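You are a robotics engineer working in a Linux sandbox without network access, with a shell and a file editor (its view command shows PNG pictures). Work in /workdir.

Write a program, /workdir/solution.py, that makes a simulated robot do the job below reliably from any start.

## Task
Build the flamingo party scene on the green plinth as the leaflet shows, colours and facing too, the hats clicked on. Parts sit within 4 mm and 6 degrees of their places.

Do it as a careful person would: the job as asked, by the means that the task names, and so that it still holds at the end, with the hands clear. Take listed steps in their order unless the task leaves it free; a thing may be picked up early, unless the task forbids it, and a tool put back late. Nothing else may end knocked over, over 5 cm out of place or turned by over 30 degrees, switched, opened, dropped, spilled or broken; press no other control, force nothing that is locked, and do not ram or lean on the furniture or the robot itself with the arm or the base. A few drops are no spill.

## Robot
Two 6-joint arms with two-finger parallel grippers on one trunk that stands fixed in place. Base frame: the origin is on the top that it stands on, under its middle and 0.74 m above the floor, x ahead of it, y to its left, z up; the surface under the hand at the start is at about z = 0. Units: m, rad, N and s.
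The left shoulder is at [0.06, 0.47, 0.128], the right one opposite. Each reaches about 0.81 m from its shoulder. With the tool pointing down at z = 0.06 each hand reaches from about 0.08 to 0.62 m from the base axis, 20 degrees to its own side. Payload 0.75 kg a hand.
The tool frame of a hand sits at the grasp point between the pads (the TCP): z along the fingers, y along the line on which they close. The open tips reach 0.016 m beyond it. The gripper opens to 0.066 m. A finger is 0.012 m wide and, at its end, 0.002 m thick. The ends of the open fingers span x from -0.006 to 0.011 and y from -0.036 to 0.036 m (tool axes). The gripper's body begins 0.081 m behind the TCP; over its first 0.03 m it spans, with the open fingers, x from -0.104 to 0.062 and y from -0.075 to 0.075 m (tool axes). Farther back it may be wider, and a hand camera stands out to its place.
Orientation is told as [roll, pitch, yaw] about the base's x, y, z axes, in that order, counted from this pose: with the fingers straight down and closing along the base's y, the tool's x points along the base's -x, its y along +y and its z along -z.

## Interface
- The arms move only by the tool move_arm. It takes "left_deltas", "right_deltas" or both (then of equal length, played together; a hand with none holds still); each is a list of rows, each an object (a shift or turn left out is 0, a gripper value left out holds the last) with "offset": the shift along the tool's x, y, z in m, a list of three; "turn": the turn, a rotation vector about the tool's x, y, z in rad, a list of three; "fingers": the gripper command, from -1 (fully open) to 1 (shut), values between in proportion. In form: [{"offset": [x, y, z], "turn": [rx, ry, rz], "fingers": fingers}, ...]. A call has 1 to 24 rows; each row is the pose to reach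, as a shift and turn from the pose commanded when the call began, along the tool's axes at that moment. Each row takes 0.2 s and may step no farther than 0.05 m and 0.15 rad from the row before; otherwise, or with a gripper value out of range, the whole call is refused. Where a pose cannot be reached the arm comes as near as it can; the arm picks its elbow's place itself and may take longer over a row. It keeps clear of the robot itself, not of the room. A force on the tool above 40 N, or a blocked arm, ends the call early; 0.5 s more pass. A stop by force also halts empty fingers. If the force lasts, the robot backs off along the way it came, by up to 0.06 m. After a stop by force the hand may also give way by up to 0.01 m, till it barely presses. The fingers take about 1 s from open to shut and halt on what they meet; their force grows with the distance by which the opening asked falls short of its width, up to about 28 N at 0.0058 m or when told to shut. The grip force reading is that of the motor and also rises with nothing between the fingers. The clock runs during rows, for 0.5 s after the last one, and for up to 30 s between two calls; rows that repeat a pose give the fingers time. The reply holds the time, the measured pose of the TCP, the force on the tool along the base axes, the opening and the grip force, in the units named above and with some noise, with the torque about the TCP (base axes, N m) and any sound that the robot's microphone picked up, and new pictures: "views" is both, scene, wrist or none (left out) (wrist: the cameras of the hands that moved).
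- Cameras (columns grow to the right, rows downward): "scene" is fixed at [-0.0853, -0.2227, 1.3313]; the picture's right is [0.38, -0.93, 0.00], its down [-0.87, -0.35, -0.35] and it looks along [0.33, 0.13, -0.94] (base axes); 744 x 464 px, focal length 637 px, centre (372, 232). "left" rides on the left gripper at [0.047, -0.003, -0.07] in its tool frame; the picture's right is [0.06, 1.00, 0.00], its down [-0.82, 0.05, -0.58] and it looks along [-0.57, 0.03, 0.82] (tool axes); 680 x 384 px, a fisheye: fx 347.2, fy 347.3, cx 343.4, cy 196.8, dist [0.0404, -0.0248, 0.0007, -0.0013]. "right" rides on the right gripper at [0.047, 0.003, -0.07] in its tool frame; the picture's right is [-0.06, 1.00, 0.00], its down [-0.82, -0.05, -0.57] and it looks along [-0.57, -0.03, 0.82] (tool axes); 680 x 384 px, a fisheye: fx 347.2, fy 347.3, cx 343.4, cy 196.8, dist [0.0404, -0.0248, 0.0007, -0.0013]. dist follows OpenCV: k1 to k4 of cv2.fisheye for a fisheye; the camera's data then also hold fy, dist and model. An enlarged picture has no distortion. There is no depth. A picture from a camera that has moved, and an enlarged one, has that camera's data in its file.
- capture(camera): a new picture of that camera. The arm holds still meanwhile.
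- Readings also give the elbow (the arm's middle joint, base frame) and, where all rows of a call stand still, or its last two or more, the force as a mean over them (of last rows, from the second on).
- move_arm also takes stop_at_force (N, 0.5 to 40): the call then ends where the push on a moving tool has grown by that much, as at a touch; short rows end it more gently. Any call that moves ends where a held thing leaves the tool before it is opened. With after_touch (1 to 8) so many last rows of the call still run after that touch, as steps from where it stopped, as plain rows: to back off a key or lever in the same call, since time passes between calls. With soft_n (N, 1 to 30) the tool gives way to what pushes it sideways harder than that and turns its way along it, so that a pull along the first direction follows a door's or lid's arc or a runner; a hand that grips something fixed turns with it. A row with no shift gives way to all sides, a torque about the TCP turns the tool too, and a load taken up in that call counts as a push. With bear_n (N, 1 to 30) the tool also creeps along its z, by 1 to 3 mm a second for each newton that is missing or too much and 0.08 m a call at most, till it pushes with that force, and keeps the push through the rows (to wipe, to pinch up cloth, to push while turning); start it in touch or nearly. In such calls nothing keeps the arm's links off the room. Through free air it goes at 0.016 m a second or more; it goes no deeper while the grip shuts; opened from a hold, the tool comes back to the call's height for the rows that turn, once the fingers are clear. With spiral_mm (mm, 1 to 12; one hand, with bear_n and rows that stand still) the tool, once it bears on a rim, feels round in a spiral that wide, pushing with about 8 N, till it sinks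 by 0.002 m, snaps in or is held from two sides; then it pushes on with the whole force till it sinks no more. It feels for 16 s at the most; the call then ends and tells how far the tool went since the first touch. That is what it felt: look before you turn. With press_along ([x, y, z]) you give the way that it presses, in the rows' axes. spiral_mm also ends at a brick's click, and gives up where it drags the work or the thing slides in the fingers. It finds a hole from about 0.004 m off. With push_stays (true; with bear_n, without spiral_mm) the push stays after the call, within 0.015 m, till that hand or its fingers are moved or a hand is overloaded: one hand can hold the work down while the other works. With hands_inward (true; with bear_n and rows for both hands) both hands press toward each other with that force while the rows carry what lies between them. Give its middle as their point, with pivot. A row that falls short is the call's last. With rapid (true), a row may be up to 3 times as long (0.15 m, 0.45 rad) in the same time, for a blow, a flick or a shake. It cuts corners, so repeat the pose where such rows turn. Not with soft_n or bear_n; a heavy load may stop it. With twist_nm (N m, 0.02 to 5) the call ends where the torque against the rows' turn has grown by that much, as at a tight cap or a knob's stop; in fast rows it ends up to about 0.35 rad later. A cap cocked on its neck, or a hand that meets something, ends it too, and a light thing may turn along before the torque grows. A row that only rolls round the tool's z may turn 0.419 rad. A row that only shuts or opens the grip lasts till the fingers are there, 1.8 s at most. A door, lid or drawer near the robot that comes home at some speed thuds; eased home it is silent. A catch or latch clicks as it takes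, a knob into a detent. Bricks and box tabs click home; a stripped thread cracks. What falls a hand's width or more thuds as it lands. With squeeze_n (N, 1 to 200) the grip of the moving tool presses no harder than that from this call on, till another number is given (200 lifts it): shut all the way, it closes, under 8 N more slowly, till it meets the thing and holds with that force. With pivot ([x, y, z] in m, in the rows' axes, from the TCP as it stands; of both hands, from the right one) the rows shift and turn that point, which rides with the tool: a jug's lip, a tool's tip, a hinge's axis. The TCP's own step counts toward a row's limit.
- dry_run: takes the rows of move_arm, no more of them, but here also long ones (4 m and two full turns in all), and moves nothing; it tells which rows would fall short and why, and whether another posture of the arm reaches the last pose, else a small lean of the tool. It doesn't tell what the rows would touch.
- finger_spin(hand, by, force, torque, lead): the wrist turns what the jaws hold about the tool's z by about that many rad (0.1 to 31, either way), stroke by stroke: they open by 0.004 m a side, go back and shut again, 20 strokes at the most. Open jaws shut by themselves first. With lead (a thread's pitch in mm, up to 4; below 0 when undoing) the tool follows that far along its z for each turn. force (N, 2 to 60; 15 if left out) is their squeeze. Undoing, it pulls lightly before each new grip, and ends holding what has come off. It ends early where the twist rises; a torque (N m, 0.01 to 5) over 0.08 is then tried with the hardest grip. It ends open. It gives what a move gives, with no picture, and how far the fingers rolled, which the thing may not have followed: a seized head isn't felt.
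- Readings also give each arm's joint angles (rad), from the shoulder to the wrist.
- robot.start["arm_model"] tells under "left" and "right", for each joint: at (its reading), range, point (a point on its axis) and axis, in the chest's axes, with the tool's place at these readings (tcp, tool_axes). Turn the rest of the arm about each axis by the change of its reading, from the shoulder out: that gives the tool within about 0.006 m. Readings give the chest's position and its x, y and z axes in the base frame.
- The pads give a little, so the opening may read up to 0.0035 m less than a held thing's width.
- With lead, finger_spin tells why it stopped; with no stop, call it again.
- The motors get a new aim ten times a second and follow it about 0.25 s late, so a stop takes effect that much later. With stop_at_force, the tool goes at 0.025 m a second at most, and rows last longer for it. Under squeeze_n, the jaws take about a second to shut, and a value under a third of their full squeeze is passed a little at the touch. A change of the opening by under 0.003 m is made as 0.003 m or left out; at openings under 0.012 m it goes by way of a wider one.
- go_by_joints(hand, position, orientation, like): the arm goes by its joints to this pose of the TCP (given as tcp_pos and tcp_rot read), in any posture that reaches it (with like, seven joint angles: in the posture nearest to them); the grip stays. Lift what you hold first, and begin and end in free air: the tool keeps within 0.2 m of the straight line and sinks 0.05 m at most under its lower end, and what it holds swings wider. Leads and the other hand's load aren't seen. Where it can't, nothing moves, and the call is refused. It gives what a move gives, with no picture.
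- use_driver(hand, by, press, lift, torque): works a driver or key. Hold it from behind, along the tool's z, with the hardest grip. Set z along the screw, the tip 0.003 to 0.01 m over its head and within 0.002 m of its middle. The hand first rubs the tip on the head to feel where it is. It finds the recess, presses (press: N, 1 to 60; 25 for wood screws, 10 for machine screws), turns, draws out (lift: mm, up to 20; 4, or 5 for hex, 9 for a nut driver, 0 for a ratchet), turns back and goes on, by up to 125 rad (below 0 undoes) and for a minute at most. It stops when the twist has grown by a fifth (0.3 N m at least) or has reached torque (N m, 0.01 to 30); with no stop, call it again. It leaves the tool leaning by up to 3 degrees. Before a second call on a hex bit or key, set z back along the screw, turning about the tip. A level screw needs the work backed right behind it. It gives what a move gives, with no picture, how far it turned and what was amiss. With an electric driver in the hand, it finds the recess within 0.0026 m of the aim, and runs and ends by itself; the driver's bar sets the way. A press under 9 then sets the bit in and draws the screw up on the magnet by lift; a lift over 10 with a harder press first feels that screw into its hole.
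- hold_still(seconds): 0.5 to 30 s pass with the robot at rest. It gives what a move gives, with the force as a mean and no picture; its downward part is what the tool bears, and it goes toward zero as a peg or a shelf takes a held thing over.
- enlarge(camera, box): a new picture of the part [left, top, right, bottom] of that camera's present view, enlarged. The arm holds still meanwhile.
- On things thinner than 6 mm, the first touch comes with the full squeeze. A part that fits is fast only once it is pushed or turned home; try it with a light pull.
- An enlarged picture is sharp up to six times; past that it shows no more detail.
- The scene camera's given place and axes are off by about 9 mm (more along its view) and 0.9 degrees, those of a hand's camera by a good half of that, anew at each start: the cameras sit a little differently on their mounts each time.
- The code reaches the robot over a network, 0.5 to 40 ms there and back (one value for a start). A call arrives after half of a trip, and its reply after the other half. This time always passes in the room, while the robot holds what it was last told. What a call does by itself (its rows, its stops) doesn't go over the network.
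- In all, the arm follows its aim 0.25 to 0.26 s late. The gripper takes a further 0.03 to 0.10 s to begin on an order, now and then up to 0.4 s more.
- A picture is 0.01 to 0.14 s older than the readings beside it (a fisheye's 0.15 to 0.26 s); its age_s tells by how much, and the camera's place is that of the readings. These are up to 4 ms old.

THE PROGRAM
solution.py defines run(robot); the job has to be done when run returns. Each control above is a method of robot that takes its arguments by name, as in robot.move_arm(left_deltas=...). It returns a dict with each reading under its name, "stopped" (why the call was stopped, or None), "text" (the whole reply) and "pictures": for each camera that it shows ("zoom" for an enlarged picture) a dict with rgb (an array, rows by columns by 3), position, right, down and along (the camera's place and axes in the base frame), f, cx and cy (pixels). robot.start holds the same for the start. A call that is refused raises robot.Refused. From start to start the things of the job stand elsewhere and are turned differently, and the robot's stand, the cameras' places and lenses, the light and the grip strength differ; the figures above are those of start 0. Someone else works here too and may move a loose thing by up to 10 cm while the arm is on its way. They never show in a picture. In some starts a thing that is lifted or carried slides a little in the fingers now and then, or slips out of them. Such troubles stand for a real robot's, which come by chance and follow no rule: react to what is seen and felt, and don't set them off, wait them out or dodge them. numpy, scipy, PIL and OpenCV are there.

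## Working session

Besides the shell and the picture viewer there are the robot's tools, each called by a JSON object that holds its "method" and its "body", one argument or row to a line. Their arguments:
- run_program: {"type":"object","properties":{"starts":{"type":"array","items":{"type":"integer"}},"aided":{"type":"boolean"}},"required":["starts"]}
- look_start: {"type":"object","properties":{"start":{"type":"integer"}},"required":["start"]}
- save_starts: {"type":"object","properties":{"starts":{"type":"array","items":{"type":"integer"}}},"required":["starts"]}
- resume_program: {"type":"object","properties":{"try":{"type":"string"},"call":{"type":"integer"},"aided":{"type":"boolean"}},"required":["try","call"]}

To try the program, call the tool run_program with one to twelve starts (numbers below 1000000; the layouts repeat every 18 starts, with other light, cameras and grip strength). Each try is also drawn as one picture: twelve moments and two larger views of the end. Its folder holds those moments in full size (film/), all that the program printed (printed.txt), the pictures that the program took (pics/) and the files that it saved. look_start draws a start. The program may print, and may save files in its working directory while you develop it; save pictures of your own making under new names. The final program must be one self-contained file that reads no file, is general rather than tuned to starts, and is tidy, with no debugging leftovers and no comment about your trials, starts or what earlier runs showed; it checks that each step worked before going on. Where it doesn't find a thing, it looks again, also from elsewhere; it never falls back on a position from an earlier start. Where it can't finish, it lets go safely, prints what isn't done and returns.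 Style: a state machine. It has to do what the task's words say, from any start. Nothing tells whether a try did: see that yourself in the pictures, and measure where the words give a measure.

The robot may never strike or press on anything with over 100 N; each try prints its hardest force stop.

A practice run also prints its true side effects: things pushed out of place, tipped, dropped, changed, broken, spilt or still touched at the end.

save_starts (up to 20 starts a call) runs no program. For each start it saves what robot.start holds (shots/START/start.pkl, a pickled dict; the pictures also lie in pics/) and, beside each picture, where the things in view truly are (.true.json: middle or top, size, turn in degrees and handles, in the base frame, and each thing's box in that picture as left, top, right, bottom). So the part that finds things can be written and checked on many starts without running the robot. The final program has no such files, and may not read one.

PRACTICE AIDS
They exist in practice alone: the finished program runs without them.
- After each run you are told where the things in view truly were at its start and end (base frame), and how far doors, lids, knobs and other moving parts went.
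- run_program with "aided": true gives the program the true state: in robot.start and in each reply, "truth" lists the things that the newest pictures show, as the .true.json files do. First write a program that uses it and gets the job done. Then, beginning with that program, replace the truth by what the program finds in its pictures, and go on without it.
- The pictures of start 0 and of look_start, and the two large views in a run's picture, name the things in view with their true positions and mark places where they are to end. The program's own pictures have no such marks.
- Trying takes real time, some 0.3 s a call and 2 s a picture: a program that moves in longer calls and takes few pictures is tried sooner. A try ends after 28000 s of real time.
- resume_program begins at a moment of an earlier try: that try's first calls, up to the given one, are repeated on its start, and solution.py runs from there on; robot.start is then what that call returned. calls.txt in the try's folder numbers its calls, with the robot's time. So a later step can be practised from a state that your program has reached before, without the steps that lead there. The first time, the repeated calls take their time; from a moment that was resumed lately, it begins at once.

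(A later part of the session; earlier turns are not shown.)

```bash
cd /workdir && ls && wc -l src/*.py && cat build.py
```

```text
__pycache__
a.txt
b.txt
bak
base0.py
build.py
cache
cal0.py
colour_stats.py
dev0.py
dev1.py
dyn.py
e6.py
e7.py
e8.py
e9.py
ed.py
exp
find_test.py
fitshape.py
insp.py
kin0.py
lean.py
lean2.py
lg.py
lib.py
lint.py
loc_test.py
mem.log
o1.txt
o2.txt
p1.txt
p2.txt
pics
plan_test.py
rec.py
runs
sb.py
shots
slides.py
solution.py
src
st.py
start0
stops.py
t.py
t1.py
t2.py
t3.py
tools.py
tr.py
v.py
v1.py
v2.py
v3.py
v4.py
v5.py
v6.py
v7.py
v8.py
vis0.py
viz
   149 src/a_geometry.py
   108 src/b_kinematics.py
   145 src/c_camera.py
   132 src/d_arm.py
   217 src/e_plinth.py
   188 src/f_shapes.py
   176 src/g_seeing.py
   261 src/h_scene.py
   271 src/i_planning.py
   100 src/j_landing.py
   436 src/k_job.py
  2183 total
import glob,sys,re
def lib(): return ''.join(open(f).read() for f in sorted(glob.glob('/workdir/src/*.py')))
if __name__=='__main__':
    open('/workdir/lib.py','w').write(lib())
    if len(sys.argv)>1:
        if sys.argv[1]=='final': text=re.sub(r'(?m)^ *log\(.*\n','',lib()).rstrip()+'\n'
        else: text=lib().rstrip()+'\n\n\n'+open('/workdir/rec.py').read()+'\n\n'+open(sys.argv[1]).read()
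        open('/workdir/solution.py','w').write(text)
```

```bash
cd /workdir && python3 build.py final && cp solution.py bak/solution_028_final.py && cat src/a_geometry.py src/b_kinematics.py src/c_camera.py
```

```text
import copy
import functools
import itertools
import re
from dataclasses import dataclass

import cv2
import numpy as np
from scipy import ndimage
from scipy.linalg import block_diag
from scipy.optimize import least_squares
from scipy.sparse.csgraph import dijkstra
from scipy.spatial.transform import Rotation

MM = 1e-3
DEG = np.pi / 180
X, Y, Z = np.eye(3)
inv = np.linalg.inv
norm = np.linalg.norm


class Setback(Exception):
    """A step did not work out. The message says why, the weight how much patience that costs."""

    def __init__(self, message, weight=1.0):
        super().__init__(message)
        self.weight = weight


# ---------------------------------------------------------------- geometry
# A pose is a 4x4 matrix. Most helpers also take stacks of poses or points.

def pose(position=(0, 0, 0), axes=np.eye(3)):
    position, axes = np.asarray(position, float), np.asarray(axes, float)
    T = np.zeros(np.broadcast_shapes(position.shape[:-1], axes.shape[:-2]) + (4, 4))
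    T[..., :3, :3], T[..., :3, 3], T[..., 3, 3] = axes, position, 1
    return T


def turn(axis, angle):
    """The pose turned by angle about axis 0, 1 or 2."""
    T = pose(np.zeros(np.shape(angle) + (3,)))
    i, j = (axis + 1) % 3, (axis + 2) % 3
    T[..., i, i] = T[..., j, j] = np.cos(angle)
    T[..., j, i], T[..., i, j] = np.sin(angle), -np.sin(angle)
    return T


def from_twist(twist):
    """The pose given by a shift and a rotation vector."""
    return pose(twist[..., :3], Rotation.from_rotvec(twist[..., 3:]).as_matrix())


def to_twist(T):
    return np.concatenate([T[..., :3, 3], Rotation.from_matrix(T[..., :3, :3]).as_rotvec()], -1)


def apply(T, points):
    return np.atleast_2d(points) @ np.swapaxes(T[..., :3, :3], -1, -2) + T[..., None, :3, 3]


def shifted(T, shift):
    return pose(shift) @ T


def unit(v):
    return v / (norm(v, axis=-1, keepdims=True) + 1e-12)


def frame(z, x_hint=X):
    """Axes with the given z, and with x as near to the hint as can be."""
    z = unit(np.asarray(z, float))
    y = unit(np.cross(z, np.asarray(x_hint) + [1e-7, 2e-7, 3e-7]))
    return np.stack([np.cross(y, z), y, z], -1)


def heading(azimuth, elevation=0.0):
    azimuth, elevation = np.broadcast_arrays(azimuth, elevation)
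    return np.stack([np.cos(elevation) * np.cos(azimuth),
                     np.cos(elevation) * np.sin(azimuth), np.sin(elevation)], -1)


def off_line(points, a, b):
    """How far the points are from the straight stretch between a and b."""
    along = np.sum((points - a) * (b - a), -1, keepdims=True) / np.sum((b - a) ** 2, -1, keepdims=True)
    return norm(points - a - along.clip(0, 1) * (b - a), axis=-1)


def combinations(*choices):
    """Every combination of the choices, as one flat array for each of them."""
    return [a.ravel() for a in np.meshgrid(*choices, indexing="ij")]


# An obstacle is a rounded box, kept as one row: centre, axes, half sizes, radius.

def box(T, half, radius=0.0):
    return np.r_[T[:3, 3], T[:3, :3].ravel(), half, radius][None]


def capsule(a, b, radius):
    a, b = np.asarray(a, float), np.asarray(b, float)
    return box(pose((a + b) / 2, frame(b - a + 1e-6 * Z)), (0, 0, norm(b - a) / 2), radius)


def moved(T, boxes):
    axes = T[:3, :3] @ boxes[:, 3:12].reshape(-1, 3, 3)
    return np.c_[apply(T, boxes[:, :3]), axes.reshape(-1, 9), boxes[:, 12:]]


def near(boxes, points, margin):
    """The obstacles that may come within the margin of the points."""
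    extent = (np.abs(boxes[:, 3:12].reshape(-1, 3, 3)) @ boxes[:, 12:15, None])[..., 0] + boxes[:, 15:] + margin
    return boxes[((boxes[:, :3] + extent > points.min(0)) & (boxes[:, :3] - extent < points.max(0))).all(1)]


def gaps(boxes, centres, radii=0.0, horizon=0.03):
    """Free distance around each ball, up to the horizon; below 0 inside an obstacle."""
    flat = centres.reshape(-1, 3).astype("f4")
    radii = np.broadcast_to(radii, centres.shape[:-1]).ravel().astype("f4")
    free = np.full(len(flat), horizon, "f4")
    reach = radii + horizon
    for row in near(boxes, flat, reach.max()).astype("f4") if len(flat) else ():
        local = np.abs(row[3:12].reshape(3, 3).T @ (flat - row[:3]).T) - row[12:15, None]
        depth = local.max(0)
        close = np.flatnonzero(depth < reach + row[15])
        if len(close):
            distance = norm(np.maximum(local[:, close], 0), axis=0) + np.minimum(depth[close], 0)
            free[close] = np.minimum(free[close], distance - row[15] - radii[close])
    return free.reshape(centres.shape[:-1])


def hidden(boxes, eyes, points):
    """Whether an obstacle stands between each eye and its point."""
    eyes, points = np.broadcast_arrays(eyes, points)
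    start, end = eyes.reshape(-1, 3), points.reshape(-1, 3)
    blocked = np.zeros(len(start), bool)
    if len(start):
        boxes = near(boxes, np.r_[start, end], 0.0)
        axes, outer = boxes[:, 3:12].reshape(-1, 3, 3), (boxes[:, 12:15] + boxes[:, 15:])[:, None]
        a, d = (start - boxes[:, None, :3]) @ axes, (end - start) @ axes + 1e-12
        middle, spread = -a / d, outer / np.abs(d)
        enter, leave = (middle - spread).max(2).clip(0), (middle + spread).min(2).clip(None, 1)
        b, r = np.nonzero(enter < leave)
        t = np.linspace(enter[b, r], leave[b, r], 7)[1:-1, :, None]
        outside = norm(np.maximum(np.abs(a[b, r] + t * d[b, r]) - boxes[b, 12:15], 0), axis=-1)
        blocked[r[outside.min(0) <= boxes[b, 15]]] = True
    return blocked.reshape(points.shape[:-1])


# -------------------------------------------------------------- kinematics
# Joints: waist, shoulder, elbow, forearm roll, wrist pitch, wrist roll.

SHOULDERS = {"left": np.array([0.06, 0.47, 0.128]), "right": np.array([0.06, -0.47, 0.128])}
UPPER_ARM, UPPER_BEND = np.hypot(0.3, 0.05955), np.arctan2(0.05955, 0.3)
FOREARM, HAND = 0.3, 0.1997
JOINTS_LOW = np.array([-2.9, -1.7, 0.45, -2.95, 0.25, -2.95])
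JOINTS_HIGH = np.array([2.9, 1.16, 3.0, 2.95, 2.13, 2.95])
STIFFNESS = np.array([180, 220, 370, 59, 90, 10])      # N m per rad that a joint is off its aim
SHOULDER = np.eye(6)[1]
FINGERS_DOWN = np.diag([-1.0, 1.0, -1.0])
OPEN = 0.066


def forward(side, q):
    """Elbow point, wrist point and tool pose for the joint angles."""
    q = np.moveaxis(np.asarray(q), -1, 0)
    waist = pose(SHOULDERS[side]) @ turn(2, q[0])
    elbow = waist @ turn(1, q[1] + UPPER_BEND) @ pose(UPPER_ARM * Z)
    wrist = elbow @ turn(1, q[2] - UPPER_BEND) @ pose(FOREARM * Z)
    tool = wrist @ turn(2, q[3]) @ turn(1, q[4]) @ turn(2, q[5]) @ pose(HAND * Z)
    return elbow[..., :3, 3], wrist[..., :3, 3], tool


def inverse(side, T):
    """Joint angles for the tool pose; out of reach, the elbow comes out beyond its limits."""
    w = T[..., :3, 3] - HAND * T[..., :3, 2] - SHOULDERS[side]
    waist = np.arctan2(w[..., 1], w[..., 0])
    cosine = (np.sum(w * w, -1) - UPPER_ARM ** 2 - FOREARM ** 2) / (2 * UPPER_ARM * FOREARM)
    bend = np.arccos(np.clip(cosine, -1, 1))
    lean = (np.arctan2(np.hypot(w[..., 0], w[..., 1]), w[..., 2])
            - np.arctan2(FOREARM * np.sin(bend), UPPER_ARM + FOREARM * np.cos(bend)))
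    M = turn(1, -lean - bend) @ turn(2, -waist) @ T
    return np.stack([waist, lean - UPPER_BEND, bend + UPPER_BEND,
                     np.arctan2(M[..., 1, 2], M[..., 0, 2]), np.arccos(np.clip(M[..., 2, 2], -1, 1)),
                     np.arctan2(M[..., 2, 1], -M[..., 2, 0])], -1)


def joint_room(q):
    """How far the nearest joint limit is."""
    return np.minimum(q - JOINTS_LOW, JOINTS_HIGH - q).min(-1)


def friction_lag(side, q, way):
    """How far a joint's aim lies beyond it after a move forward (way 1) or back (-1); 0 gives the middle."""
    _, wrist, tool = forward(side, q)
    reach = norm((0.6 * wrist + 0.4 * tool[..., :3, 3] - SHOULDERS[side])[..., :2], axis=-1)
    forth = (np.array([3.0, 6.0, 1.2, 4.5, 3.0, 4.5]) - np.multiply.outer(reach, 21 * SHOULDER)) / 1000
    back = -(np.array([3.0, 1.3, 13.5, 3.2, 4.2, 4.2]) + np.multiply.outer(reach, 86 * SHOULDER)) / 1000
    return (forth + back) / 2 + way * (forth - back) / 2


def rates(function, q):
    """How the function's values change with each joint."""
    values = function(q + 1e-6 * np.eye(7, 6, -1))
    return (values[1:] - values[0]).T / 1e-6


def read_joints(reply, side):
    """The joint angles, sharpened by the TCP's position, which is read more finely."""
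    q = np.delete(reply[side + "_joint angles"], 2) * ([-1, 1, 1, -1, 1, -1] if side == "left" else 1)
    miss = reply[side + "_tcp_pos"] - forward(side, q)[2][:3, 3]
    return q + np.linalg.pinv(rates(lambda angles: forward(side, angles)[2][:, :3, 3], q), 0.02) @ miss


# One finger, slice by slice: distance behind the TCP, its two edges along x, thickness (mm).
FINGER = np.array([[-16, -2.5, 8.5, 2], [0, -12, 12, 8], [22, -26, 17, 16], [33, -34, 25, 20],
                   [46, -34, 25, 25], [78, -34, 24, 25]]) * MM
# The rest of the hand as boxes in the tool frame: centre, half sizes, rounding (mm).
HAND_BODY = np.array([[-7, 0, -92, 29, 76, 14, 0], [47, 0, -81, 8, 8, 8, 8],
                      [-84, 0, -117, 24, 20, 16, 8], [-35, 0, -125, 30, 20, 15, 0],
                      [0, 0, -170, 0, 0, 40, 42]]) * MM
FINGER_BALLS = 66       # so many of the hand's balls, the first ones, are the fingers


def finger_slice(behind):
    return [np.interp(behind, FINGER[:, 0], FINGER[:, k]) for k in (1, 2, 3)]


@functools.cache
def hand_balls(opening):
    """Balls (x, y, z, radius) in the tool frame that stand for the hand, with more to spare farther back."""
    balls = []
    for behind in np.array([-15, -12, -8, -3, 3, 10, 18, 27, 38, 52, 68]) * MM:
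        low, high, thickness = finger_slice(behind)
        r = thickness / 2 + 0.025 * (behind + 0.015)
        for x, sign in itertools.product(np.linspace(low + thickness / 2, high - thickness / 2, 3), (-1, 1)):
            balls.append((x, sign * (opening / 2 + r), -behind, r))
    body = [(x, y, -91, 21) for x in (-22, 10) for y in np.linspace(-62, 62, 7)]
    body += [(47, 0, -81, 23)] + [(x, y, z, 23) for x, z in ((-98, -110), (-72, -126), (-76, -112)) for y in (-14, 14)]
    body += [(-45, 0, -120, 32), (0, 0, -135, 46), (0, 0, -170, 48), (0, 0, -205, 48)]
    return np.r_[balls, np.array(body) * MM]


def finger_boxes(opening):
    """The fingers as obstacles, in the tool frame."""
    boxes, ends = [], np.array([-16, -8, 0, 10, 22, 46, 78]) * MM
    for (a, b), sign in itertools.product(zip(ends, ends[1:]), (-1, 1)):
        low, high, thickness = finger_slice(0.3 * a + 0.7 * b)
        centre = ((low + high) / 2, sign * (opening + thickness) / 2, -(a + b) / 2)
        boxes.append(box(pose(centre), ((high - low) / 2, thickness / 2, (b - a) / 2)))
    return np.vstack(boxes)


def hand_boxes(opening):
    return np.vstack([finger_boxes(opening)] + [box(pose(row[:3]), row[3:6], row[6]) for row in HAND_BODY])


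# ----------------------------------------------------------------- cameras

def camera_pose(picture):
    u, _, v = np.linalg.svd(np.c_[picture["right"], picture["down"], picture["along"]])
    return pose(picture["position"], u @ v)


def to_pixels(lens, points):
    """Pixels of points given in the camera's own frame."""
    if "dist" not in lens:
        return lens["f"] * points[..., :2] / np.maximum(points[..., 2:], 1e-3) + [lens["cx"], lens["cy"]]
    r = norm(points[..., :2], axis=-1) + 1e-12
    angle = np.arctan2(r, points[..., 2])
    bent = angle * np.polyval([*lens["dist"][::-1], 1], np.minimum(angle, 1.3) ** 2)
    return (bent / r)[..., None] * points[..., :2] * [lens["f"], lens["fy"]] + [lens["cx"], lens["cy"]]


def to_rays(lens, pixels):
    """Directions in the camera's own frame that the pixels look along."""
    d = (np.asarray(pixels, float) - [lens["cx"], lens["cy"]]) / [lens["f"], lens.get("fy", lens["f"])]
    if "dist" in lens:
        angle = bent = norm(d, axis=-1) + 1e-12
        for _ in range(5):
            angle = bent / np.polyval([*lens["dist"][::-1], 1], angle ** 2)
        d = d * (np.tan(angle) / bent)[..., None]
    return unit(np.concatenate([d, np.ones(d.shape[:-1] + (1,))], -1))


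# Each paint's ranges of hue (degrees), saturation and brightness; a second set is for the paint in glare.
PAINTS = {"yellow": [(39, 68, 0.48, 1, 55, 999), (49, 66, 0.3, 1, 205, 999)],
          "teal": [(150, 191, 0.36, 1, 35, 999)],
          "purple": [(248, 305, 0.27, 1, 40, 999)],
          "pink": [(312, 365, 0.3, 1, 55, 999)],
          "orange": [(5, 35, 0.5, 1, 55, 999), (8, 26, 0.4, 1, 150, 999)],
          "blue": [(193, 242, 0.4, 1, 45, 999)],
          "green": [(76, 138, 0.2, 1, 45, 999)],
          "wood": [(18, 48, 0.22, 0.5, 65, 999)],
          "stick": [(18, 68, 0.22, 0.53, 50, 999), (30, 62, 0.13, 0.5, 215, 999)],
          "pale": [(5, 365, 0, 0.3, 75, 999)],
          "white": [(5, 365, 0, 0.24, 105, 999)],
          "dark": [(5, 365, 0, 0.3, 0, 100)]}


def paint_table():
    """For each colour a number with one bit for each of the paints that it may be."""
    colours = np.stack(combinations(*[np.arange(1.5, 256, 4)] * 3), -1).astype("f4")
    hsv = cv2.cvtColor(colours[:, None], cv2.COLOR_RGB2HSV)
    hsv[hsv[..., 0] < 5, 0] += 360
    bits = np.zeros(len(hsv), "u2")
    for i, ranges in enumerate(map(np.array, PAINTS.values())):
        bits[((hsv >= ranges[:, ::2]) & (hsv <= ranges[:, 1::2])).all(2).any(1)] |= 1 << i
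    return bits.reshape(64, 64, 64)


PAINT_TABLE = paint_table()


def paints_of(rgb):
    return PAINT_TABLE[tuple(np.moveaxis(rgb.astype("u1") // 4, -1, 0))]


def bit(paint):
    return 1 << list(PAINTS).index(paint)


def is_paint(rgb, paint):
    return paints_of(rgb) & bit(paint) > 0


def white_balance(pictures):
    """Gains for red, green and blue that turn the bright, nearly grey things in the pictures grey."""
    rgb = np.reshape([picture[::4, ::4] for picture in pictures], (-1, 3)).astype("f4")
    brightest = rgb.max(1)
    rgb = rgb[(brightest > np.percentile(brightest, 70)) & (rgb.min(1) > 0.74 * brightest) & (brightest < 254)]
    return np.array([205, 204, 200]) / np.median(rgb, 0) if len(rgb) > 500 else np.ones(3)


class View:
    """A picture from a hand's camera. Its pose follows that arm's latest calibration."""

    def __init__(self, arm, picture):
        self.arm, self.lens = arm, picture
        self.size = np.array(np.shape(picture["rgb"])[1::-1])
        self.reading = inverse(arm.side, camera_pose(picture) @ inv(arm.given_mount))
        self.robot_boxes, self.other_tool = arm.other.boxes(), arm.other.tool
        if arm.opening < OPEN - 3 * MM:
            self.robot_boxes = np.r_[self.robot_boxes, moved(arm.tool, finger_boxes(arm.opening))]
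        self.play = 1 * MM      # how far things may lie from where this view shows them
        self.place()
        self.develop()

    def place(self):
        self.T = self.arm.tool_at(self.reading + self.arm.offsets) @ self.arm.mount

    def develop(self):
        self.rgb = np.clip(self.lens["rgb"] * self.arm.gains.astype("f4"), 0, 255).astype("u1")
        self.paints = paints_of(cv2.blur(self.rgb, (3, 3)) if self.lens["f"] > 600 else self.rgb)

    def carried(self, tool):
        """This view, moved along with the other hand to that tool pose."""
        view = copy.copy(self)
        view.T = tool @ inv(self.other_tool) @ self.T
        return view

    @property
    def eye(self):
        return self.T[:3, 3]

    def project(self, points, T=None):
        T = self.T if T is None else T
        return to_pixels(self.lens, (points - T[:3, 3]) @ T[:3, :3])

    def rays(self, pixels):
        return to_rays(self.lens, pixels) @ self.T[:3, :3].T

    def at_height(self, pixels, z):
        rays = self.rays(pixels)
        return self.eye + rays * (z - self.eye[2]) / np.minimum(rays[..., 2:], -1e-3)

    def pixel_size(self, points):
        return norm(points - self.eye, axis=-1) / self.lens["f"]

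    def inside(self, pixels, border=2):
        return ((pixels > border) & (pixels < self.size - 1 - border)).all(-1)

    def covers(self, points, T=None):
        """Whether the points are in the picture and not behind the hand's own open fingers."""
        T = self.T if T is None else T
        return self.inside(self.project(points, T)) & self.arm.in_sight((points - T[:3, 3]) @ T[:3, :3])

    def sees(self, points, obstacles):
        return self.covers(points) & ~hidden(np.r_[obstacles, self.robot_boxes], self.eye, points)

    def lookup(self, points, image):
        """The image's values where the points show."""
        pixels = np.round(self.project(points)).astype(int).clip(0, self.size - 1)
        return image[pixels[..., 1], pixels[..., 0]]

    def sample(self, pixels):
        flat = pixels.reshape(-1, 2).astype("f4")
        rows = np.pad(flat, ((0, -len(flat) % 256 or 256), (0, 0))).reshape(-1, 256, 2)
        values = cv2.remap(self.rgb, rows, None, cv2.INTER_LINEAR, borderMode=cv2.BORDER_REPLICATE)
        return values.reshape(-1, 3)[:len(flat)].reshape(pixels.shape[:-1] + (3,)).astype("f4")
```

```bash
cd /workdir && cat src/d_arm.py src/e_plinth.py
```

```text
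# -------------------------------------------------------------------- arms

class Arm:
    """One arm. Its joint angles q are the true ones: the readings plus calibrated offsets."""

    def __init__(self, robot, side):
        self.robot, self.side, self.other = robot, side, None
        self.lens = robot.start["pictures"][side]
        self.given_mount = inv(forward(side, read_joints(robot.start, side))[2]) @ camera_pose(self.lens)
        self.mount, self.offsets, self.base = self.given_mount, np.zeros(6), np.eye(4)
        self.blind = np.zeros(self.lens["rgb"].shape[:2], "u1")
        self.gains = white_balance([self.lens["rgb"]])
        self.aim = None     # the commanded joint angles, while they are known
        self.heard_snap = False
        self.read(robot.start)

    @property
    def q(self):
        return self.reading + self.offsets

    @property
    def tool(self):
        return self.tool_at(self.q)

    def tool_at(self, q):
        return self.base @ forward(self.side, q)[2]

    def joints_for(self, T):
        return inverse(self.side, inv(self.base) @ T)

    def read(self, reply):
        self.reading = read_joints(reply, self.side)
        self.opening = reply[self.side + "_grip_width"]
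        self.reply = reply

    def call(self, control, **arguments):
        try:
            reply = getattr(self.robot, control)(**arguments)
        except self.robot.Refused as refusal:
            raise Setback(f"{control} was refused: {refusal}") from refusal
        self.read(reply)
        self.other.read(reply)
        self.heard_snap |= bool(re.search("heard:.*(snap|click)", reply["text"]))
        return reply

    def anchor(self):
        """Rows count from the commanded pose; this call makes that pose a known one."""
        aim = self.reading + friction_lag(self.side, self.reading, 0)
        T = forward(self.side, aim)[2]
        angles = Rotation.from_matrix(T[:3, :3] @ FINGERS_DOWN).as_euler("xyz")
        self.call("go_by_joints", hand=self.side, position=T[:3, 3].tolist(), orientation=angles.tolist(),
                  like=list(self.reply[self.side + "_joint angles"]))
        self.aim = aim

    def aim_for(self, q, way):
        return q - self.offsets + friction_lag(self.side, q, way)

    def steps(self, a, b, pace=1.0):
        """Aims from a to b, as far apart as rows may be."""
        for n in itertools.count(1):
            aims = np.linspace(a, b, n + 1)
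            T = forward(self.side, aims)[2]
            shift, spin = norm(to_twist(inv(T[:-1]) @ T[1:]).reshape(-1, 2, 3), axis=2).max(0)
            if shift < 0.048 * pace and spin < 0.145 * pace:
                return list(aims[1:])

    def move(self, rows):
        """One call of rows. If the arm is stopped on the way, the commanded poses are lost."""
        aim, self.aim = self.aim, None
        reply = self.call("move_arm", **{self.side + "_deltas": rows})
        if reply["stopped"] or "out of reach" in reply["text"]:
            self.other.aim = None
            raise Setback(f"the {self.side} arm was stopped: {reply['stopped'] or 'out of reach'}")
        self.aim = aim

    def send(self, aims):
        """Plays the aims as rows, which count from the commanded pose."""
        while len(aims):
            twists = to_twist(inv(forward(self.side, self.aim)[2]) @ forward(self.side, aims[:24])[2])
            count = np.argmax(np.r_[norm(twists[:, 3:], axis=1) > 2.4, True])
            self.move([{"offset": twist[:3].tolist(), "turn": twist[3:].tolist()} for twist in twists[:count]])
            self.aim, aims = aims[count - 1], aims[count:]

    def follow(self, *legs, pace=1.0, hold=1):
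        """Moves through legs of joint angles, pausing after each so as not to cut the corner."""
        if self.aim is None:
            self.anchor()
        aims, start = [self.aim], self.q
        for leg in map(np.atleast_2d, legs):
            for q in leg:
                aims += self.steps(aims[-1], self.aim_for(q, np.clip((q - start) / 0.005, -1, 1)), pace)
            aims, start = aims + aims[-1:], leg[-1]
        self.send(aims[1:-1] + aims[-1:] * hold)

    def grip(self, opening):
        """Opens the fingers so wide; 0 shuts them with all their force."""
        self.move([{"fingers": float(np.clip(1 - 2 * opening / OPEN, -1, 1))}] * 2)

    def in_sight(self, points):
        """Whether points, given in the camera's frame, show beside the open fingers."""
        size = np.array(self.blind.shape[::-1])
        pixels = np.round(to_pixels(self.lens, points)).astype(int)
        within = pixels.clip(0, size - 1)
        return (pixels == within).all(-1) & (self.blind[within[..., 1], within[..., 0]] == 0)

    def look(self):
        return View(self, self.robot.capture(camera=self.side)["pictures"][self.side])

    def zoom(self, points):
        """An enlarged picture that holds the points."""
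        pixels = to_pixels(self.lens, apply(inv(self.tool @ self.mount), points))
        size = np.array(self.lens["rgb"].shape[1::-1])
        half = np.clip(np.ptp(pixels, axis=0).max() / 2, 57, size[1] / 2)
        middle = np.clip((pixels.min(0) + pixels.max(0)) / 2, half, size - half)
        frame_box = [int(v) for v in np.r_[middle - half, middle + half]]
        return View(self, self.robot.enlarge(camera=self.side, box=frame_box)["pictures"]["zoom"])

    def sighting(self, target, azimuth, elevation, distance, roll=0.0, above=0.25):
        """Joint angles from which the camera sees the target, so far above the picture's middle."""
        eye = pose(target - heading(azimuth, -elevation) * np.asarray(distance)[..., None])
        level = pose(axes=np.c_[Y, Z, X])
        camera = eye @ turn(2, azimuth) @ turn(1, elevation) @ level @ turn(2, roll) @ turn(0, -above)
        return self.joints_for(camera @ inv(self.mount))

    def boxes(self, q=None):
        """This arm as obstacles."""
        elbow, wrist, tool = forward(self.side, self.q if q is None else q)
        shoulder = SHOULDERS[self.side]
        return np.vstack([capsule(shoulder * [1, 1, 0], shoulder, 0.07), capsule(shoulder, elbow, 0.06),
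                          capsule(elbow, wrist, 0.045), moved(self.base @ tool, hand_boxes(self.opening))])


# --------------------------------------------- the plinth, and calibration on it
# Plinth frame: middle of its top, x to its back, y to the left as seen from its front.

PLINTH_HALF = np.array([62, 126]) * MM
PLINTH_TOP = 26 * MM
SLOTS = np.array([[-46, 62, 2.4, 15.5], [-46, -62, 2.4, 15.5], [-18, 0, 2.4, 15.5], [12, 36, 2.4, 15.5],
                  [12, -34, 2.4, 15.5], [46, 0, 2.4, 50.5], [-46, 17, 8.75, 8.75], [-46, -17, 8.75, 8.75]]) * MM
HOLES = np.array([[-26, 110], [-2, 82], [-2, -82], [-26, -110], [22, 112], [44, 85], [44, -85], [22, -112]]) * MM
HOLE_RADIUS = 2.9 * MM
# The corners at the open fingers' ends that a hand's own camera sees, in the tool frame.
FINGER_CORNERS = np.array([[7.8, -33.3, 16], [-2, -33.3, 16], [7.8, 33.3, 16], [-2, 33.3, 16]]) * MM


def plinth_rims():
    """Points on the rims of the plinth's top, with the directions that lead onto the top."""
    points, onto = [], []
    for x, y, *half in np.r_[SLOTS, [[0, 0, *PLINTH_HALF]]]:
        outer = half[0] == PLINTH_HALF[0]
        for k, sign in itertools.product((0, 1), (-1, 1)):
            count = int(half[1 - k] / (2.5 * MM) if outer else np.clip(half[1 - k] / (0.7 * MM), 6, 32))
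            across, along = np.eye(3)[k] * sign, np.eye(3)[1 - k]
            for t in np.linspace(-1, 1, count + 2)[1:-1]:
                points.append([x, y, 0] + across * half[k] + along * t * half[1 - k])
                onto.append(-across if outer else across)
    for (x, y), outward in itertools.product(HOLES, heading(np.arange(24) * 15 * DEG)):
        points.append([x, y, 0] + HOLE_RADIUS * outward)
        onto.append(outward)
    return np.array(points), np.array(onto)


RIMS, ONTO_TOP = plinth_rims()


def scan_lines(view, pixels, normals, reach):
    """The colours along each pixel's normal, at half-pixel steps."""
    steps = np.arange(-reach - 3, reach + 3.1, 0.5)
    along = normals[:, None, ::-1] * [1, -1]
    line = pixels[:, None] + steps[:, None] * normals[:, None]
    return steps, sum(view.sample(line + k * along) for k in (-0.7, 0, 0.7)) / 3


def strongest(steps, strength, score):
    """Where along each line the score peaks, to a fraction of a step, and that step's index."""
    i = np.argmax(score[:, 6:-6], 1) + 6
    a, b, c = (strength[np.arange(len(i)), i + k] for k in (-1, 0, 1))
    return steps[i] + 0.5 * np.clip(0.5 * (a - c) / np.minimum(a - 2 * b + c, -1e-9), -1, 1), i, (b >= a) & (b >= c)


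def image_normals(view, points, tangents, outward, T=None):
    pixels = view.project(points, T)
    normals = unit((view.project(points + 1e-4 * tangents, T) - pixels)[:, ::-1] * [1, -1])
    side = np.sum((view.project(points + 1e-4 * outward, T) - pixels) * normals, 1)
    return pixels, normals * np.where(side < 0, -1, 1)[:, None]


def find_rims(view, T, reach, usable):
    """The rims as seen by a camera at about T in the plinth frame."""
    points, onto = RIMS[usable], ONTO_TOP[usable]
    pixels, normals = image_normals(view, points, np.cross(onto, Z), onto, T)
    steps, colours = scan_lines(view, pixels, normals, reach)
    rise = 2 * ndimage.gaussian_filter1d(colours[..., 1], 1.5, axis=1, order=1)
    green = is_paint(colours, "green")
    shift, i, peaked = strongest(steps, rise, rise * np.roll(green, -4, 1))
    n = np.arange(len(i))
    good = peaked & (rise[n, i] > 4) & green[n, i + 4] & view.inside(pixels, reach + 3)
    return points[good], (pixels + shift[:, None] * normals)[good], normals[good]


def robust_fit(residuals, size, scale, prior=None, rounds=4):
    """Small parameters that null the residuals; also their information and the residuals left."""
    x = np.zeros(size)
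    prior = prior or (lambda v: v)
    for _ in range(rounds):
        r, p = residuals(x), prior(x)
        J = np.stack([residuals(x + d) - r for d in 1e-6 * np.eye(size)], 1) / 1e-6
        P = np.stack([prior(x + d) - p for d in 1e-6 * np.eye(size)], 1) / 1e-6
        weighted = J.T / (scale ** 2 + r ** 2)
        information = weighted @ J + P.T @ P
        x = x - np.linalg.solve(information, weighted @ r + P.T @ p)
    return x, information, residuals(x)


def fit_camera(view, T, reaches, usable, slack):
    """Refines the camera's pose T in the plinth frame; slack is how far off that may be."""
    guess = T
    for reach in reaches:
        points, pixels, normals = find_rims(view, T, reach, usable)
        x, information, left = robust_fit(
            lambda v: np.sum((view.project(points, T @ from_twist(v)) - pixels) * normals, 1), 6, reach / 5,
            lambda v: to_twist(inv(guess) @ T @ from_twist(v)) / slack)
        T = T @ from_twist(x)
    return T, information, int(np.sum(np.abs(left) < 0.35 * reach))


def top_map(view, T, half=(0.13, 0.19)):
    """The view redrawn in the plane z = 0 as seen from T, one pixel to a millimetre."""
    x, y = np.meshgrid(*(np.arange(-h, h, MM) for h in half), indexing="ij")
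    pixels = view.project(np.dstack([x, y, 0 * x]), T)
    return view.sample(pixels) * view.inside(pixels, 0)[..., None]


def match_openings(view, T):
    """Pairs the dark spots in the green with the plinth's openings: a score and a better T."""
    rgb = top_map(view, T)
    green = is_paint(rgb, "green")
    if green.sum() < 8000:
        return 0, T
    green &= rgb[..., 1] > 0.75 * np.median(rgb[green, 1])
    contours, tree = cv2.findContours(green.astype("u1"), cv2.RETR_CCOMP, cv2.CHAIN_APPROX_NONE)
    spots = np.array([c[:, 0, ::-1].mean(0) - np.array(green.shape) / 2 for c, links in zip(contours, tree[0])
                      if links[3] >= 0 and cv2.contourArea(c) > 15]).reshape(-1, 2)[:40] * MM
    if len(spots) < 6:
        return 0, T
    model = np.r_[SLOTS[:, :2], HOLES]
    turned = model @ turn(2, np.arange(-0.14, 0.15, 0.02))[:, :2, :2]
    offsets = spots[:, None] - turned[:, None]
    best, distances = 0, None
    for offset in offsets:
        trials = norm(offset - offset.reshape(-1, 1, 1, 2), axis=-1)
        scores = np.exp(-(trials.min(2) / (5 * MM)) ** 2).sum(1)
        if scores.max() > best:
            best, distances = scores.max(), trials[scores.argmax()]
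    paired = distances.min(1) < 9 * MM
    points = np.pad(model[distances.argmin(1)[paired]], ((0, 0), (0, 1)))
    pixels = view.project(np.pad(spots[paired], ((0, 0), (0, 1))), T)
    x = robust_fit(lambda v: (view.project(points, T @ from_twist(v)) - pixels).ravel(), 6, 2.0,
                   lambda v: v / 0.04, rounds=8)[0]
    return best, T @ from_twist(x)


def rough_plinth(views):
    """The plinth's pose from the green patches of its size; its front shows in its openings."""
    found = []
    for view in views:
        green = (view.paints & bit("green") > 0).astype("u1")
        contours = cv2.findContours(green, cv2.RETR_EXTERNAL, cv2.CHAIN_APPROX_NONE)[0]
        for contour in sorted(contours, key=len)[-3:]:
            outline = view.at_height(contour[:, 0], PLINTH_TOP)[:, :2].astype("f4")
            middle, size, angle = cv2.minAreaRect(outline)
            misfit = norm(np.sort(size) - 2 * PLINTH_HALF)
            found.append((misfit, middle, (angle + 90 * (size[0] > size[1])) * DEG, view))
    found = [f for f in sorted(found, key=lambda f: f[0])[:3] if f[0] < 0.05]
    if not found:
        raise Setback("the green plinth was not seen")
    guesses = [pose((*middle, PLINTH_TOP)) @ turn(2, angle + flip)
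               for _, middle, angle, _ in found for flip in (0, np.pi)]
    return max(guesses, key=lambda P: sum(match_openings(f[3], inv(P) @ f[3].T)[0] for f in found))


def find_fingers(arm, views):
    """The fingers are what stays dark in all of a hand's views. Gives FINGER_CORNERS' pixels."""
    brightest = np.max([view.rgb[..., 0] for view in views if view.arm is arm], 0).astype("f4")
    arm.blind = cv2.dilate((brightest < np.percentile(brightest, [10, 85]).mean()).astype("u1"), np.ones((5, 5)))
    large = cv2.resize(brightest, None, fx=4, fy=4, interpolation=cv2.INTER_CUBIC)
    expected = to_pixels(arm.lens, apply(inv(arm.mount), FINGER_CORNERS)).reshape(2, 2, 2)
    corners = []
    for (u, v), inward in zip((4 * expected.mean(1)).astype(int), (1, -1)):
        patch = large[v - 240:v + 240, u - 280:u + 280]
        labels = ndimage.label(patch < np.percentile(patch, [3, 60]).mean())[0]
        spots = np.argwhere(labels == np.bincount(labels[labels > 0]).argmax())[:, ::-1] + [u - 280, v - 240]
        for direction in ((0.7 * inward, -0.7), (inward, 0.07)):
            corners.append((spots[np.argsort(spots @ direction)[-6:]].mean(0) + 0.5) / 4 - 0.5)
    return np.array(corners)


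def calibrate(arms, views):
    """Finds the arms' joint offsets, camera mounts and bases, and the plinth's pose, from the views."""
    for arm in arms:
        arm.gains = white_balance([view.lens["rgb"] for view in views if view.arm is arm])
    for view in views:
        view.develop()
    first = rough_plinth(views)
    corners = {arm: find_fingers(arm, views) for arm in arms}
    per_arm = np.r_[15, 8, 8, 40, 30, 40, [4] * 3, [6] * 3, 1.5, 1.5, 1, 6, 6, 1]
    spread = np.r_[per_arm, per_arm, 50, 50, 0.3, 0.3, 0.3, 200] / 1000
    sightings = []

    def adopt(x):
        for arm, own in zip(arms, x[:-6].reshape(2, 3, 6)):
            foot = pose(SHOULDERS[arm.side])
            arm.offsets, arm.mount = own[0], arm.given_mount @ from_twist(own[1])
            arm.base = foot @ from_twist(own[2]) @ inv(foot)
        return first @ from_twist(x[-6:])

    def residuals(x):
        plinth = adopt(x)
        result = [x / spread]
        for arm in arms:
            result.append(2 * (to_pixels(arm.lens, apply(inv(arm.mount), FINGER_CORNERS)) - corners[arm]).ravel())
            own = [s for s in sightings if s[0].arm is arm]
            if own:
                cameras = arm.tool_at([s[0].reading + arm.offsets for s in own]) @ arm.mount
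                errors = to_twist(inv(plinth @ [s[1] for s in own]) @ cameras)
                result += [s[2] @ error for s, error in zip(own, errors)]
        return np.concatenate(result)

    x = np.zeros(len(spread))
    for rough in (True, False):
        plinth, sightings = adopt(x), []
        for view in views:
            view.place()
            T = inv(plinth) @ view.T
            score, T = match_openings(view, T) if rough else (np.inf, T)
            if score > 5:
                T, information, count = fit_camera(view, T, (4, 3, 2), view.covers(RIMS, T), 0.02)
                if count > 200:
                    doubt = inv(information) + np.diag(np.repeat([0.2 * MM, 0.0006], 3) ** 2)
                    sightings.append((view, T, inv(np.linalg.cholesky(doubt))))
        x = least_squares(residuals, x, loss="soft_l1", f_scale=2, x_scale=spread, max_nfev=25).x
    if min(sum(s[0].arm is arm for s in sightings) for arm in arms) < 4:
        raise Setback("the plinth was seen too seldom to calibrate on")
    plinth = adopt(x)
    for view in views:
        view.place()
    return plinth
```

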